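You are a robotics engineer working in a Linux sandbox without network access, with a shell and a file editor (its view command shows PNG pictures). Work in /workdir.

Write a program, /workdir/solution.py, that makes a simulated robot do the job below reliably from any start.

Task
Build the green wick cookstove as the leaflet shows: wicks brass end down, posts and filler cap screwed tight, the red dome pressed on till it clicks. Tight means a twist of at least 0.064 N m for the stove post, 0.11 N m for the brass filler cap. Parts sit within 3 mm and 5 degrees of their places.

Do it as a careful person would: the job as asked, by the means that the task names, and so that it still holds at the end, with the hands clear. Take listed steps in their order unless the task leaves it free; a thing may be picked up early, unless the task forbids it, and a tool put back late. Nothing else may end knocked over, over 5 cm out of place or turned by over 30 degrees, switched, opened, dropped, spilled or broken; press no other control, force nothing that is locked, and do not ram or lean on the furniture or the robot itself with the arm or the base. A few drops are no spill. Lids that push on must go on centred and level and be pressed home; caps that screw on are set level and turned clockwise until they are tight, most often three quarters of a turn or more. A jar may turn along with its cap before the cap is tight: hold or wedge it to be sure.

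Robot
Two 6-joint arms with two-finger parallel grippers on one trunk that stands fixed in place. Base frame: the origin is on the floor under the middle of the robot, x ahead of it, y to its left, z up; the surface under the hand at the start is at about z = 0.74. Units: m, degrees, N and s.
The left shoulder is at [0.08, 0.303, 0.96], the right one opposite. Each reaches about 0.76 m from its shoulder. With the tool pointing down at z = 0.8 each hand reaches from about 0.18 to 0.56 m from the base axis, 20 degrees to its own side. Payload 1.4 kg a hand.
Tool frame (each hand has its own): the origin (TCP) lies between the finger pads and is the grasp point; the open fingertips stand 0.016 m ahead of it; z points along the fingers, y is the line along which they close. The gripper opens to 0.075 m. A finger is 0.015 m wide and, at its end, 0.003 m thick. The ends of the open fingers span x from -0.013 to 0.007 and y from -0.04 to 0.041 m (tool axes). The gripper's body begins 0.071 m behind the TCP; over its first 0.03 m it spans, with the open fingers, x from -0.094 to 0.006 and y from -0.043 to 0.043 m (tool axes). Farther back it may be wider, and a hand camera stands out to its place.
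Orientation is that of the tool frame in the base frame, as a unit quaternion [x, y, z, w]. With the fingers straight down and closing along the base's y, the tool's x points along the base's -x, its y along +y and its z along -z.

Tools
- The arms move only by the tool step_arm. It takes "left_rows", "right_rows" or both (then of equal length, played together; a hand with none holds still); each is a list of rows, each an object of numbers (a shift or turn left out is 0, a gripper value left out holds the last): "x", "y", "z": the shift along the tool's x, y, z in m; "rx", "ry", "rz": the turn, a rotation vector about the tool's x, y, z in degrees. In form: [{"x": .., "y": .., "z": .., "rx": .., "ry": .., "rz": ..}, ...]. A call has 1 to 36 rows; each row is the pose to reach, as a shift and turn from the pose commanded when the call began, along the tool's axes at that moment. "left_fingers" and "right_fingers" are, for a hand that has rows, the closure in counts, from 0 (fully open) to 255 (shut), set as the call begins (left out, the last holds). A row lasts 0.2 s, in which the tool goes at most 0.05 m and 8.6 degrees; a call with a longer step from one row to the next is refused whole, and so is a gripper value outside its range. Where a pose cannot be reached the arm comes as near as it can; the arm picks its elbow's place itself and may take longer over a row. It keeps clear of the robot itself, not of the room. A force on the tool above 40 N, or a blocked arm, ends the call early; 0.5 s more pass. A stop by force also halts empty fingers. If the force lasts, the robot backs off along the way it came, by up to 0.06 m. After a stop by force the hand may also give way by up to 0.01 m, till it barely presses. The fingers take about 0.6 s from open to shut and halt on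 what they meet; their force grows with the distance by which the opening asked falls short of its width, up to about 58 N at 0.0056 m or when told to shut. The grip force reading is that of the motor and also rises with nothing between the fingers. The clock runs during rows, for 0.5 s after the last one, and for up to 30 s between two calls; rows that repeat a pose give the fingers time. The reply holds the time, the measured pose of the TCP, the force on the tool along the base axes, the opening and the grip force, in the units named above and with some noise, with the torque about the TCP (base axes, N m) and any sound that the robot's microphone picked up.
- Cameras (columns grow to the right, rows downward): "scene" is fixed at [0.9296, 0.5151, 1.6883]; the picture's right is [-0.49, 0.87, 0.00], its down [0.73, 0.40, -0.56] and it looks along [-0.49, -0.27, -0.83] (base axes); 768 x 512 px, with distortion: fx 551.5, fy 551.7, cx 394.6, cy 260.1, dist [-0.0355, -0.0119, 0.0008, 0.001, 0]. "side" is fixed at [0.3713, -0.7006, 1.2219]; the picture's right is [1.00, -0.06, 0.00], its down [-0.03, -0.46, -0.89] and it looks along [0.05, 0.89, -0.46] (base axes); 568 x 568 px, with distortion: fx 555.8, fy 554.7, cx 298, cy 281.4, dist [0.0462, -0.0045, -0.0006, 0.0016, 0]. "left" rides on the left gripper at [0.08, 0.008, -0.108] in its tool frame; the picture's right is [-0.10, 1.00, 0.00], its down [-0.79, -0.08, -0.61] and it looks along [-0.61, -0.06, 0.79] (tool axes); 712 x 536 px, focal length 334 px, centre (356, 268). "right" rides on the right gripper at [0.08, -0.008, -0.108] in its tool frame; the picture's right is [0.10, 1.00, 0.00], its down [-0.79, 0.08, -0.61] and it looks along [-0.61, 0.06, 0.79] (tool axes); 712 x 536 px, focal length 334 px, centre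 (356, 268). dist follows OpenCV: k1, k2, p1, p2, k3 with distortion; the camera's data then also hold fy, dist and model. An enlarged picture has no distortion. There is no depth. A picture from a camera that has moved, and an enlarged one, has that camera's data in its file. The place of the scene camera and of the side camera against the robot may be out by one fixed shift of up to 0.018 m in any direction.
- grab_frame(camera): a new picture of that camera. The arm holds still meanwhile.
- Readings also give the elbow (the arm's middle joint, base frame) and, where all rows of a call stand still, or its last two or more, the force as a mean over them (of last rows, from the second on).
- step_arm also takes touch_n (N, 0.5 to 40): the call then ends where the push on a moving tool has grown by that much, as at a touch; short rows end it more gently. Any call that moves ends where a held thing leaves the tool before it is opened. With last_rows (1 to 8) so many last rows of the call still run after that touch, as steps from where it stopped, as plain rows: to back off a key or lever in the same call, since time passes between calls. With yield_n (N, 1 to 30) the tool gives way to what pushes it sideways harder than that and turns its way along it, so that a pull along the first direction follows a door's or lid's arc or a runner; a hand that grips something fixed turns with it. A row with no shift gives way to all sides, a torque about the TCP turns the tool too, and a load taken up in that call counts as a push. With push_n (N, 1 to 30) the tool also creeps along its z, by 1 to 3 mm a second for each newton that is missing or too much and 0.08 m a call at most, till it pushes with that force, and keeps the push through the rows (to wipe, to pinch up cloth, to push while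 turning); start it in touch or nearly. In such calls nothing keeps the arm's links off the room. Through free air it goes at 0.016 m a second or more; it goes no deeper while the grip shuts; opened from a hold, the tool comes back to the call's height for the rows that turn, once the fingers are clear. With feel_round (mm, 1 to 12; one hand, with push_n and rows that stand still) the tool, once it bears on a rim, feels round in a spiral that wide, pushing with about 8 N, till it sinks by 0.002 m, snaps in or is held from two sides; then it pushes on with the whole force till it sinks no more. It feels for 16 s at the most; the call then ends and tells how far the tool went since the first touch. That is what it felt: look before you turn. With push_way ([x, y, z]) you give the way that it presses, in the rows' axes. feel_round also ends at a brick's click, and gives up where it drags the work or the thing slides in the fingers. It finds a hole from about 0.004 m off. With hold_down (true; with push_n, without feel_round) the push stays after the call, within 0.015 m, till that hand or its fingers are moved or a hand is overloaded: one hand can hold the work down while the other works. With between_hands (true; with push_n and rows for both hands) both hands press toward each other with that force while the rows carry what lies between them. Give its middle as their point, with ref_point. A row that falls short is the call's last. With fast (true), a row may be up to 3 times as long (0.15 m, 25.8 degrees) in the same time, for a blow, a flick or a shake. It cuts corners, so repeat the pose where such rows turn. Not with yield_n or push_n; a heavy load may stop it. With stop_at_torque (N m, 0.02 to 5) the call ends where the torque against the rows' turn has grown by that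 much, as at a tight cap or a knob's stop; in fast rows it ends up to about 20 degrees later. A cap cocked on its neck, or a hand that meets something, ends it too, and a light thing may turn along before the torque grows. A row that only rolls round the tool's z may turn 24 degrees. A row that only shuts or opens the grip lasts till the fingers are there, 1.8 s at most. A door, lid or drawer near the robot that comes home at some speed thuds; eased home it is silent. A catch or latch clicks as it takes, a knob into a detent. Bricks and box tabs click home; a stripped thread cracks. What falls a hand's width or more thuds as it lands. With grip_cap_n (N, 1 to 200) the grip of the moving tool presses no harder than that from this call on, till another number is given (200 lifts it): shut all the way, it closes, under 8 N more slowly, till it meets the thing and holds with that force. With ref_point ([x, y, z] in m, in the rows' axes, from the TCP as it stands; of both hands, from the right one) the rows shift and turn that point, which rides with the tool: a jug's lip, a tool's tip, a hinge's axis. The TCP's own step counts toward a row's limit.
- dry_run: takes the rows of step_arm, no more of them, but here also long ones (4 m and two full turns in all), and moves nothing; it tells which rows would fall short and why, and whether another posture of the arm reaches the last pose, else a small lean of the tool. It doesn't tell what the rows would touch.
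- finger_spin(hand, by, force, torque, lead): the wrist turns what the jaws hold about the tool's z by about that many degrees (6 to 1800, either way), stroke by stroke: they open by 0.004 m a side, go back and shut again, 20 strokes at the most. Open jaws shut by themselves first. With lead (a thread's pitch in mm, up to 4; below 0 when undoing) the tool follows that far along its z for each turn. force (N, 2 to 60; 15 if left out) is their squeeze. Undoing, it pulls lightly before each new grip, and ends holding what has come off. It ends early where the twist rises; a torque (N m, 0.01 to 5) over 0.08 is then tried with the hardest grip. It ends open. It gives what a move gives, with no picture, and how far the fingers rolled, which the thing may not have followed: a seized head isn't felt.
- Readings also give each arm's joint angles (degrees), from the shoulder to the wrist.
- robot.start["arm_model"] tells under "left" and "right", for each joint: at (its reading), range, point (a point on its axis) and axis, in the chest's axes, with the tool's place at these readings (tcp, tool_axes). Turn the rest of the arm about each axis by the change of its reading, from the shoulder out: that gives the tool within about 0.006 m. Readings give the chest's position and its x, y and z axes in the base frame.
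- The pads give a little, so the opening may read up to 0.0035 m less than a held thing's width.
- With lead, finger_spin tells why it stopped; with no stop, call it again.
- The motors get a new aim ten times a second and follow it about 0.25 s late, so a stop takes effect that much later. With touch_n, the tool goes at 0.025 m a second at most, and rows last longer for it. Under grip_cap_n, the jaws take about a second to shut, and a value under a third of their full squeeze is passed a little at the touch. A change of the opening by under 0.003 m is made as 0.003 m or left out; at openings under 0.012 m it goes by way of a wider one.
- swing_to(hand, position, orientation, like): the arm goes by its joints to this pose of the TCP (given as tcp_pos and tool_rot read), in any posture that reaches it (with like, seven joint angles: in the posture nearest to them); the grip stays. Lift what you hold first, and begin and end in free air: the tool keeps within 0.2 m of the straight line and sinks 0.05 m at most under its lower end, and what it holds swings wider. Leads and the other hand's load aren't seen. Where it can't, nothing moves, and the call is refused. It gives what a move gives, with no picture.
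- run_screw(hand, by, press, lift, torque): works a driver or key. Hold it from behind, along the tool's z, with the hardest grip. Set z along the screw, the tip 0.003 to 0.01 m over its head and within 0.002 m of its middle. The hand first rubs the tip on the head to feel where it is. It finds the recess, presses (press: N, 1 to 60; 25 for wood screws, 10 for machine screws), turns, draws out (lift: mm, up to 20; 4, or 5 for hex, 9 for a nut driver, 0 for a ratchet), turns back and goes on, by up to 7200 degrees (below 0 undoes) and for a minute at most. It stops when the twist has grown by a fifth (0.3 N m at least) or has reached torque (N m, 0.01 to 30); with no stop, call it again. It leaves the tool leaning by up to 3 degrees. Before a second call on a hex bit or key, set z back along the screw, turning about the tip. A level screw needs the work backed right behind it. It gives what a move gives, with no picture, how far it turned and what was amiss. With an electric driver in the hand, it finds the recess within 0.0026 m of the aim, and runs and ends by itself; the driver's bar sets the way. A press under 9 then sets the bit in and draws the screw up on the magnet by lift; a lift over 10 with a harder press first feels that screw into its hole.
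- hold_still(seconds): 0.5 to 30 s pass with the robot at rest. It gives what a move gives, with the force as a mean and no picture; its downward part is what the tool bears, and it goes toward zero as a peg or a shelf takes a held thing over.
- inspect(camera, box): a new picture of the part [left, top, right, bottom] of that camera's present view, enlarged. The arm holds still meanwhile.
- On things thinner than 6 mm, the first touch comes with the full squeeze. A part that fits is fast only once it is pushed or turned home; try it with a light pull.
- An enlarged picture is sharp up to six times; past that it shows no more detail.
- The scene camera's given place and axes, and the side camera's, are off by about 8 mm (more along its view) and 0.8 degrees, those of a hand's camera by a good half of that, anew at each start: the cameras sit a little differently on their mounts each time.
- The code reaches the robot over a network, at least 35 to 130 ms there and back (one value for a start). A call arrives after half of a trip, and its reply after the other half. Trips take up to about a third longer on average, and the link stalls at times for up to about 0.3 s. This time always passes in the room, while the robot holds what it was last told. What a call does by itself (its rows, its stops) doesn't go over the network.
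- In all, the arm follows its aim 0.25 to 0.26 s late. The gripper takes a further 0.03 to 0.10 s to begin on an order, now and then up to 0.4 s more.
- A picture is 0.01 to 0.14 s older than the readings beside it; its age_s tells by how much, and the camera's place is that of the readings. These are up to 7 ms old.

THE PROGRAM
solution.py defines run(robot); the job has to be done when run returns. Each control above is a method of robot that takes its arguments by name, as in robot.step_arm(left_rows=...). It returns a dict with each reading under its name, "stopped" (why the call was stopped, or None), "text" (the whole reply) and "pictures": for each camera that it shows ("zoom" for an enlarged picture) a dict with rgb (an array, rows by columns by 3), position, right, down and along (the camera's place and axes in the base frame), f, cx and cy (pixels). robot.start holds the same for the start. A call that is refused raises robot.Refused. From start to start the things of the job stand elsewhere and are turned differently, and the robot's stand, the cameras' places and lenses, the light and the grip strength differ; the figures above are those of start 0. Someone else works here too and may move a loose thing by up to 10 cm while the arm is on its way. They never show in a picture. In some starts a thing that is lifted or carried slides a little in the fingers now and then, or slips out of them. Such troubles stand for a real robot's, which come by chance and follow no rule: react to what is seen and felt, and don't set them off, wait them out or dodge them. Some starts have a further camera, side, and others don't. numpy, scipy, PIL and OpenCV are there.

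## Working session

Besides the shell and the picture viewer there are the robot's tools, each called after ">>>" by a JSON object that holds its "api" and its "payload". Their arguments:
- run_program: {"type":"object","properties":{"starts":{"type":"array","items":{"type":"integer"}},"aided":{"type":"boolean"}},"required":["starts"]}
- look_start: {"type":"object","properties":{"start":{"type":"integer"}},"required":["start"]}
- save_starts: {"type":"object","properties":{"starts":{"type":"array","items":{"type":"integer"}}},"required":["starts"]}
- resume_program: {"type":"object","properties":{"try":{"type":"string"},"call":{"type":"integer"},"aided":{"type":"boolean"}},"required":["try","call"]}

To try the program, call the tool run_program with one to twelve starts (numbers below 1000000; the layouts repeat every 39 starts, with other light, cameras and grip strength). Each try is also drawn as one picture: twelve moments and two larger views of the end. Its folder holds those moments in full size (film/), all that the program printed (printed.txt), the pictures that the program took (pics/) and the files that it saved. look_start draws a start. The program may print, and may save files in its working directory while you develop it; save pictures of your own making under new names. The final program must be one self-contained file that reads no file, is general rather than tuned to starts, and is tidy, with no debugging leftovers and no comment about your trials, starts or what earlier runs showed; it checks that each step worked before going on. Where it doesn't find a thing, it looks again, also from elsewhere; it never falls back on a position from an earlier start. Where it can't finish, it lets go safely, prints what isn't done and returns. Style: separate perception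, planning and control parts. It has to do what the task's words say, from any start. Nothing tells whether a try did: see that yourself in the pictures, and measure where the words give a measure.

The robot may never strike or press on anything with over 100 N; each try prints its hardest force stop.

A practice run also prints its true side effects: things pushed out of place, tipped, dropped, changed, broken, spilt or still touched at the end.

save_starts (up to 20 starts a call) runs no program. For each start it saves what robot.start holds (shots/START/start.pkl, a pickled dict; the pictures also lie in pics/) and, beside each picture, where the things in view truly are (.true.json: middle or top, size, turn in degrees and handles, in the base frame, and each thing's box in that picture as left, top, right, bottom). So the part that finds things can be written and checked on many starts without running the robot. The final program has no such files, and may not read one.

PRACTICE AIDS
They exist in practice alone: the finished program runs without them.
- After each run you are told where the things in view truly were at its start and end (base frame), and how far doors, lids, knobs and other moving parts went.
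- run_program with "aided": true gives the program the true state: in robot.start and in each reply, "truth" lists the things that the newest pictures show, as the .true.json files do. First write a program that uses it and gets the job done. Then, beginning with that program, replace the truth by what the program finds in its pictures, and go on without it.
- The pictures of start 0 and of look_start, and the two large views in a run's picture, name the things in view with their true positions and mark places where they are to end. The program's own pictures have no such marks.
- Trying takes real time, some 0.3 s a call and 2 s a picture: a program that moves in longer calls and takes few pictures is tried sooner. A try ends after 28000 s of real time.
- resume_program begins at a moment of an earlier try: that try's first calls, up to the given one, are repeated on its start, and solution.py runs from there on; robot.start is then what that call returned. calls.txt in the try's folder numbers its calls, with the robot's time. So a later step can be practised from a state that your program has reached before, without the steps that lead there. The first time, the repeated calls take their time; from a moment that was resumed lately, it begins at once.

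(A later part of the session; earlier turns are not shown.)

```bash
cd /workdir && cp -r src bak/src_1245 && wc -l src/*.py | tail -50
```

```text
   139 src/arm.py
   156 src/belief.py
   100 src/devrec.py
    12 src/exp0.py
    32 src/exp1.py
    10 src/exp10.py
    11 src/exp11.py
    12 src/exp12.py
    23 src/exp13.py
    48 src/exp14.py
    22 src/exp15.py
    35 src/exp16.py
    12 src/exp17.py
    21 src/exp18.py
    17 src/exp19.py
    59 src/exp2.py
     9 src/exp20.py
    42 src/exp21.py
    24 src/exp22.py
     6 src/exp23.py
    22 src/exp24.py
     6 src/exp25.py
    30 src/exp26.py
    39 src/exp3.py
    31 src/exp3a.py
    20 src/exp4.py
    23 src/exp5.py
    31 src/exp6.py
    32 src/exp7.py
    32 src/exp8.py
    17 src/exp9.py
    25 src/exp_base.py
   216 src/eyes.py
   121 src/finding.py
   452 src/fitter.py
    10 src/head.py
   131 src/job.py
   135 src/kin.py
    92 src/old_survey.py
   116 src/parts.py
   206 src/planning.py
   215 src/room.py
   194 src/shapes.py
   197 src/staging.py
   195 src/vision.py
   204 src/work.py
  3582 total
```

```bash
cd /workdir && cat src/head.py src/parts.py src/work.py
```

```text
"""Builds the wick cookstove as its leaflet shows, with two arms, their hand cameras and the cameras in the room.

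The file has four parts:
  geometry    poses, the arm's kinematics and the shapes of all things
  perception  fits those shapes to the edges in the pictures and keeps a Kalman filter over things, arms and cameras
  planning    chooses grips, routes and places, and where to tow the tank so that the arms reach all of it
  control     moves the arms, fits one part after another and checks each of them

Lengths are in metres and angles in degrees, unless a comment says mm.
"""
from shapes import *
from functools import cached_property, lru_cache

TABLE = 0.74
TUBES = [polar(36.76, 22.5 + 45 * k) for k in range(8)]
STUDS = [polar(87.9, a) for a in (-30, 90, 210)]
FINS = (30, 150, 270)
PEG, NECK, KNOB = polar(92.5, 30), polar(92.5, -90), polar(126, 135)
WICK_HOLES = [(36.0 * x, 40.0 * y) for y in (-0.5, 0.5) for x in (-1.5, -0.5, 0.5, 1.5)]
POST_HOLES = [(44.85 * x, 0.0) for x in (-1, 0, 1)]


def bulk(radius, low, high, at=(0, 0), bore=-1e3, half=(0, 0), turn=0.0):
    """An upright room-taker in mm: a rounded box, a rod or a tube."""
    return np.r_[np.array([at[0], at[1], half[0], half[1], bore, radius, low, high]) * MM, np.radians(turn)]


class Model:
    """How a thing looks and what room it takes. Its origin is the middle of its foot."""

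    def __init__(self, name, body, bulks, details=()):
        self.name, self.body, self.details, self.bulks = name, body, list(details), np.array(bulks)
        self.solids = self.body + self.details
        self.height = self.bulks[:, 7].max()
        self.radius = np.max(np.hypot(*self.bulks[:, :2].T) + np.hypot(*self.bulks[:, 2:4].T) + self.bulks[:, 5])
        self.middle = UP * self.height / 2


def tank_model():
    body = [Lathe([(0, 0, 0), (112.1, 0, -0.3), (114.1, 6.8, -0.5), (114.1, 9.4, -0.5), (112.2, 9.5, 0), (112.2, 47.6, -1),
                   (108.6, 54.7, -1), (99.4, 56.3, -1), (0, 56.3, 0)], GREEN),
            Lathe([(0, 91.4, 0), (64, 91.4, 1), (64, 100.9, 1), (60.7, 100.9, 1), (60.7, 95, 0.5), (25.8, 95, 0.3),
                   (25.8, 98.7, 0.3), (21.8, 104, 1), (0, 104, 0)]),
            Lathe([(0, 56, 0), (42, 56, 0), (42, 91.4, 0), (0, 91.4, 0)], sides=0)]
    details = [Lathe([(0, 55.3, 0), (5.85, 55.3, 1), (5.85, 63.3, -1), (4.85, 64.3, -1), (0, 64.3, 0)], WHITE, PEG),
               Lathe([(0, 55.3, 0), (10.2, 55.3, 0.5), (10.2, 66.5, -1), (9.5, 67.2, -1), (0, 67.2, 0)], BRASS, NECK),
               Spot(8.2, 67.2, (-1, 0, 1), NECK),
               Hull([rot_z(135) @ [r, *(polar(13.4, a) + (0, 74.6))] for r in (121, 130.8) for a in range(0, 360, 30)], DARK, 0.7),
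               box((43, 120), (-3.5, 3.5), (71, 78.2), 135, weight=0)]
    for at in TUBES:
        details += [Lathe([(0, 95, 0), (5.96, 95, 0.7), (5.96, 100.9, 1), (0, 100.9, 0)], BRASS, at), Spot(3.9, 100.9, DARK, at)]
    details += [Lathe([(0, 55.3, 0), (2.45, 55.3, 1), (2.45, 66, -1), (1.45, 67, -1), (0, 67, 0)], WHITE, at) for at in STUDS]
    bulks = [bulk(113, 0, 56), bulk(43, 56, 95), bulk(64, 91, 101), bulk(24, 95, 104), bulk(6, 56, 64.5, PEG), bulk(10.2, 56, 67.2, NECK),
             bulk(3, 71, 78, polar(85, 135), half=(40, 0), turn=135), bulk(5, 61, 88, KNOB, half=(0, 9), turn=135)]
    return Model('tank', body, bulks + [bulk(2.5, 56, 67, at) for at in STUDS], details)


def block_model(name, length, width, height, holes, bore):
    body = box((-length / 2, length / 2), (-width / 2, width / 2), (0, height), crease=1.0)
    return Model(name, [body] + [Spot(bore, height, ANY, at, 0.5) for at in holes], [bulk(0, 0, height, half=(length / 2, width / 2))])


def tube_model(name, radius, height, step=ANY):
    bore = radius - 0.5
    return Model(name, [Lathe([(bore, 0, 1), (radius, 0, 1), (radius, height, 1), (bore, height, 1), (bore, 0, 1)], step)],
                 [bulk(radius + 0.4, 0, height, bore=bore - 0.4)])


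def ring_model():
    body = [Lathe([(67.9, 0, 0.5), (105, 0, 0.5), (105, 2.7, 1), (67.9, 2.7, 1), (67.9, 0, 0.5)], DARK)]
    fin = [(71, 2.7), (102.5, 2.7), (102.5, 19.5), (98.4, 24.3), (40.3, 24.3), (40.3, 12.2)]
    details = [Lathe([(4.6, 0, 0), (8, 0, 0), (8, 2.7, 0), (4.6, 2.7, -1), (4.6, 0, 0)], DARK, at, 0, False) for at in STUDS]
    details += [Hull([rot_z(a) @ [r, y, z] for r, z in fin for y in (-2.3, 2.3)], DARK) for a in FINS]
    return Model('pot ring', body, [bulk(105, 0, 2.7, bore=68)] + [bulk(2.3, 3, 24.3, polar(71.4, a), half=(29, 0), turn=a) for a in FINS], details)


TANK = tank_model()
RING = ring_model()
WICK_BLOCK = block_model('wick block', 150, 84, 35.8, WICK_HOLES, 4.45)
POST_BLOCK = block_model('post block', 144.6, 60.6, 39.8, POST_HOLES, 8.0)
WICK = Model('wick', [Lathe([(0, 0, 0), (2.6, 0, -1), (3.66, 2, -1), (3.66, 39.7, 0.5), (0, 39.7, 0)], BRASS),
                      Lathe([(0, 39.7, 0), (3.9, 39.7, 0), (3.9, 67.7, -1), (3.07, 70, 1), (0, 70, 0)], WHITE)], [bulk(4, 0, 70)])
POST = Model('post', [Lathe([(0, 0, 0), (7, 0, 1), (7, 142, 1), (0, 142, 0)], DARK),
                      Lathe([(0, 142, 0), (3.5, 142, 0.5), (3.5, 151.5, -1), (1.5, 156, 1), (0, 156, 0)])], [bulk(7, 0, 142), bulk(3.5, 142, 156)])
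INNER = tube_model('inner sleeve', 28.7, 65)
OUTER = tube_model('outer sleeve', 46.2, 80)
SHIELD = tube_model('heat shield', 59.4, 95, GREEN)
SPREADER = Model('flame spreader', [Lathe([(0, 8, 0), (31, 8, 1), (31, 10.5, 1), (7, 10.5, 0.4), (7, 26, 0.7), (5, 28, 0.7), (0, 28, 0)])],
                 [bulk(31, 0, 10.5), bulk(7, 10.5, 28)])
CAP = Model('filler cap', [Lathe([(0, 0, 0), (14.1, 0, 1), (14.1, 14.2, -1), (13.3, 15.6, -1), (0, 15.6, 0)], BRASS)], [bulk(14.1, 0, 15.6)])
DOME = Model('red dome', [Lathe([(0, 0, 0), (10.5, 0, 1), (10.5, 16, 0.7), (6, 21.1, 0.7), (0, 21.1, 0)], RED)], [bulk(10.5, 0, 21.1)])
# What stands in the blocks, where, and with how much play (mm).
STOCK = {WICK_BLOCK: (WICK, WICK_HOLES, 0.4), POST_BLOCK: (POST, POST_HOLES, 0.7)}
HOLE_FLOOR = 8.0


def tipped(model, spot, heading, tilt=90):
    """The pose of a part that has its middle over the spot and rests on the spot's level, tilted toward the heading."""
    axes = rot_z(heading) @ rot([0, np.radians(tilt), 0])
    return pose(spot - axes @ model.middle * [1, 1, 0] + model.radius * np.sin(np.radians(tilt)) * UP, axes)


def stock_solids(model):
    """The parts that stand in a full block."""
    part, holes, _ = STOCK.get(model, (None, (), 0))
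    return [solid.shifted((*at, HOLE_FLOOR)) for at in holes for solid in part.solids]


@lru_cache(maxsize=None)
def hand_solids(width):
    """Generous bodies of the gripper's parts, in the tool's axes, for an opening in whole mm."""
    solids = [box((-94, 6), (-50, 50), (-101, -66))]
    if width < 17:
        solids.append(box((-80, 8), (-width / 2 - 1, width / 2 + 1), (-66, -8)))
    knee = [(8, -1, -13), (8, 8, -13), (-28, -1, -13), (-28, 5, -13)]
    for corners in ([(8, -1, 18), (8, 3, 18), (-7, -1, 18), (-7, 3, 18)], [(8, -1, -66), (8, 34, -66), (-80, -1, -66), (-80, 20, -66)]):
        solids += [Hull([(x, side * (y + width / 2), z) for x, y, z in corners + knee]) for side in (1, -1)]
    return solids


def finger_outlines(width):
    lines = [([(7, 1.38, 15), (7, 6.56, -13.3), (7, 15.6, -35)], (0, 1, 0)),
             ([(6, 0, 16), (-5.25, 0, 16), (-15.3, 0, 6), (-35.7, 0, -25)], (0, -1, 0)),
             ([(7, 0.2, 13.2), (7, 2, 13.2)], (0, 0, 1))]
    return [Wire([(x, side * (y + width / MM / 2), z) for x, y, z in corners], np.multiply(out, (1, side, 1)), DARK)
            for corners, out in lines for side in (1, -1)]
from eyes import *


class Cell:
    """The robot at its table: moves the arms clear of all that is known, and looks for things."""
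    LOOSE = (SHIELD, RING, WICK_BLOCK, POST_BLOCK, OUTER, INNER, SPREADER, DOME, CAP)
    LOOKOUTS = [np.array([x, y, TABLE]) for x in (0.38, 0.64) for y in (-0.35, -0.05, 0.25, 0.55)]

    def __init__(self, robot):
        self.robot, self.belief = robot, Belief()
        self.arms = [Arm(robot, side, self.belief) for side in ('left', 'right')]
        self.eyes = Eyes(self.belief, self.arms)
        self.tank, self.layout, self.fixed = None, None, []

    def partner(self, arm):
        return self.arms[arm is self.arms[0]]

    def nearest_first(self, point):
        """The arms, the empty one first, or else the one nearer to the point."""
        return sorted(self.arms, key=lambda arm: (arm.load is not None, np.linalg.norm(point - arm.kin.base)))

    def things(self, model):
        return [thing for thing in self.eyes.things if thing.model is model]

    def room(self, apart=(), arm=None):
        """All but those things. For an arm, also the other arm, and not what it holds itself."""
        many = [TRUNK] + [bulks_at(o.model, o.pose) for o in self.eyes.things if o not in apart and not (arm and o is arm.load)]
        if self.layout is None:
            many.append([bulk(0, 0, 1e3 * TABLE + 170, (550, 150), half=(350, 800))])
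        if arm is not None:
            other = self.partner(arm)
            many.append(arm_bulks(other.kin, other.pose, other.width))
        return Room(many)

    def mover(self, arm, width=None):
        return arm.mover(width, None if arm.load is None else carry_balls(arm.load.local, skin(arm.load.model)))

    def reach(self, arm, apart):
        return Reach(arm.tool, self.room(apart))

    def reaches(self, apart):
        return {arm.side: self.reach(arm, apart) for arm in self.arms}

    def arm(self, side):
        return self.arms[side == 'right']

    def visit(self, arm, goals, opening=None, wander=False):
        """Takes the hand to the first of the goals that there is a way to. Tells whether there was one."""
        mover, room = self.mover(arm, max(arm.width, opening or 0)), self.room(arm=arm)
        for poses in filter(None, (mover.route(room, arm.pose, goal, wander) for goal in goals)):
            arm.watching = None
            if arm.go(*poses, pace=0.02 if wander else 0.046, opening=opening):
                arm.command = blend(arm.command, arm.read, 0.2)
                return True
            debug('arm', 'STOPPED', arm, poses[-1])
            if arm.stopped:
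                raise Trouble(f'the {arm.side} arm met something')
        return False

    def travel(self, arm, goals, opening=None):
        """Takes the hand to one of the goals, if need be after parking the other arm."""
        if not (self.visit(arm, goals, opening) or self.park(self.partner(arm)) and self.visit(arm, goals, opening)
                or self.visit(arm, goals, opening, wander=True)):
            debug('travel', arm, goals[-1], None, self)
            raise Trouble(f'there is no way for the {arm.side} arm')

    def park(self, arm):
        goals = [pose([0.27, 0.56 * arm.kin.sign, z], tool_axes(45 * arm.kin.sign, 30)) for z in (1.06, 1.1)]
        return np.linalg.norm((arm.pose - goals[0])[:3, 3]) < 0.05 or self.visit(arm, goals) or self.visit(arm, goals[:1], wander=True)

    def face(self, arm, point, distance, suits=lambda t: True, **wish):
        """Takes the hand to where its camera shows the point."""
        vantages = itertools.islice(self.mover(arm).vantages(self.room(arm=arm), point, distance, **wish), 80)
        return self.visit(arm, itertools.islice(filter(suits, vantages), 6))

    def onlookers(self, arm, part, points, every):
        """The arm, its partner if that can be brought to watch these points of the part from the side, and else or also
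        every fixed camera that shows them."""
        partner, middle = self.partner(arm), points.mean(axis=0)
        suits = lambda t: self.eyes.shows(partner, apply(t, CAMERA), points, part)
        if partner.watching is None or np.linalg.norm(partner.watching - middle) > 0.08 or not suits(partner.pose):
            partner.watching = middle if self.face(partner, middle, 0.32, suits, lean=35) else None
        sources = [arm] if partner.watching is None else [arm, partner]
        fixed = self.fixed if every or partner.watching is None else []
        return sources + [source for source in fixed if self.eyes.shows(source, source.camera.pose[:3, 3], points, part)]

    def overview(self, arm, stands):
        """Pictures of the table from high up, each with the joint angles it was taken at."""
        shots = []
        for x, y, z, heading, lean in stands:
            goal = pose([x, y * arm.kin.sign, z], tool_axes(heading * arm.kin.sign, lean))
            if self.visit(arm, [goal]) or self.park(self.partner(arm)) and self.visit(arm, [goal]):
                shots.append((self.eyes.view(arm), arm, arm.tool.q))
        return shots

    def learn_arm(self, arm):
        """Looks at the tank from several sides, which tells the errors of the arm's joints."""
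        tank, seen, fingers = self.tank, 0, False
        for distance, lean, veer in ((0.26, 20, 0), (0.22, 15, 60), (0.30, 45, 15), (0.22, 15, -60), (0.34, 5, 0), (0.26, 35, -30), (0.26, 35, 30)):
            if seen < 4 and self.face(arm, apply(tank.pose, TANK.middle), distance, lean=lean, veer=veer):
                view = self.eyes.view(arm)
                fingers = fingers or self.eyes.observe_fingers(view, arm)
                if seen == 0 and arm is self.arms[0]:
                    score, t = self.eyes.appraise(view, TANK, tank.pose, spread(20, 2.5), [tank])
                    tank.correct(np.radians([0, 0, 0, 0, 0, wrap(bearing(t[:3, 0]) - bearing(tank.pose[:3, 0]))]))
                seen += self.eyes.observe([view], tank).good
        if seen < 3:
            raise Trouble('the tank does not show clearly')

    def learn_fixed_cameras(self):
        """Measures where the fixed cameras stand against the tank, and takes on those that show it clearly."""
        for name in ('scene', 'side'):
            if name in self.robot.start['pictures']:
                source = FixedCamera(self.robot, name, self.belief)
                points = cube(apply(self.tank.pose, TANK.middle), 0.18)
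                self.fixed += [source] * int(self.eyes.look([source], [self.tank], points)[self.tank].score > GOOD_FIT)

    def enrol(self, model, place):
        """Takes note of a thing on the table and of the parts that stand in it."""
        thing = self.eyes.add(model, place, STANDING)
        part, holes, play = STOCK.get(model, (None, (), 0))
        for at in holes:
            seat = Seat(thing, pose(np.r_[at, HOLE_FLOOR] * MM), depth=model.height / MM - HOLE_FLOOR, rise=52, play=play)
            stock = self.eyes.add(part, seat.local, spread([play, play, 0.2], [2 * play, 2 * play, 0.1]), thing)
            stock.seat = stock.home = seat

    def survey(self):
        """Finds the tank, learns both arms on it and then finds all the parts."""
        left, right = self.arms
        shots = self.overview(right, [(0.32, 0.14, 1.02, -10, 7), (0.38, 0.22, 1.08, -10, 26)])
        self.park(right)
        shots += self.overview(left, [(0.32, 0.48, 1.02, 10, 7), (0.40, 0.42, 1.08, 5, 26), (0.34, 0.16, 1.02, -10, 9)])
        place = self.eyes.search([view for view, _, _ in shots], TANK, covariance=spread(15, 2.5))
        if place is None:
            place = self.hunt(TANK, self.LOOKOUTS, covariance=spread(15, 2.5))
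        self.tank = self.eyes.add(TANK, place, spread([25, 25, 0.5], [0.1, 0.1, 5]))
        self.learn_arm(left)
        self.park(left)
        self.learn_fixed_cameras()
        self.learn_arm(right)
        for view, arm, q in shots:
            view.camera = arm.tool.at(q) @ arm.camera.local
        for model in self.LOOSE:
            place = self.eyes.search([view for view, _, _ in shots], model)
            if place is not None:
                self.enrol(model, place)
        for model in self.LOOSE:
            if not self.things(model):
                self.enrol(model, self.hunt(model, self.LOOKOUTS))
        self.layout = Layout(self.eyes.things)

    def scan(self, spots):
        """Pictures of one spot of the table after another, each with the corners of the stretch that it shows."""
        for spot in spots:
            for arm in self.nearest_first(spot):
                if self.face(arm, spot, 0.38, lean=20) or self.park(self.partner(arm)) and self.face(arm, spot, 0.38, lean=20):
                    yield self.eyes.view(arm), spot[:2] - 0.22, spot[:2] + 0.22

    def hunt(self, model, spots, **options):
        """Looks round those spots till it finds such a thing standing. Returns its pose."""
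        for view, low, high in self.scan(spots):
            place = self.eyes.search([view], model, low, high, **options)
            if place is not None:
                return place
        raise Trouble(f'the {model.name} is not to be seen')

    def viewpoints(self, thing, most=3):
        """Brings an empty hand's camera to one side of the thing after another. Yields that arm."""
        middle = apply(thing.pose, thing.model.middle)
        wishes = itertools.product(((25, 0), (45, 40), (45, -40)), self.nearest_first(middle))
        return itertools.islice((arm for (lean, veer), arm in wishes if arm.load is None and self.face(arm, middle, 0.26, lean=lean, veer=veer)), most)

    def spot(self, thing):
        """Looks from one side after another till a thing, and what it stands on, show where they should be. Tells whether they did."""
        things = [o for o in (thing.parent, thing) if isinstance(o, Thing)]
        for arm in self.viewpoints(thing):
            self.eyes.doubt(*things, share=0.7)
            if all(fit.good for fit in self.eyes.look([arm], things, widely=things).values()):
                return True
        return False

    def confirm(self, part, place):
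        """Whether close looks from two sides agree on how a dropped part rests at that place."""
        self.belief.reset(part, place, None, LYING)
        made_out = False
        for arm in self.viewpoints(part, 4):
            if made_out and self.eyes.look([arm], [part])[part].score > GOOD_FIT + 0.1:
                return True
            if made_out:
                self.belief.reset(part, place, None, LYING)
            made_out = self.eyes.make_out(arm, part)
        return False

    def find_again(self, thing):
        """Looks for a thing that is not where it was: round that place first, then all over the table."""
        last, thing.seat = np.r_[thing.pose[:2, 3], TABLE], None
        spots = [last] + sorted(self.LOOKOUTS, key=lambda spot: np.linalg.norm(spot - last))
        if thing.model in FALLEN_MARKS:
            places = (t for view, low, high in self.scan(spots) for t in self.eyes.search_dropped(view, thing, low, high)[:2])
            if not any(self.confirm(thing, place) for place in itertools.islice(places, 8)):
                raise Trouble(f'the {thing.model.name} is not to be seen')
        else:
            self.belief.reset(thing, self.hunt(thing.model, spots, apart=[o for o in self.eyes.things if o.rides_on(thing)]), None, STANDING)
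        debug('FOUND AGAIN', thing.model.name, thing.pose[:3, 3] * 1e3, thing.pose[:3, 2], last[:2] * 1e3)
```

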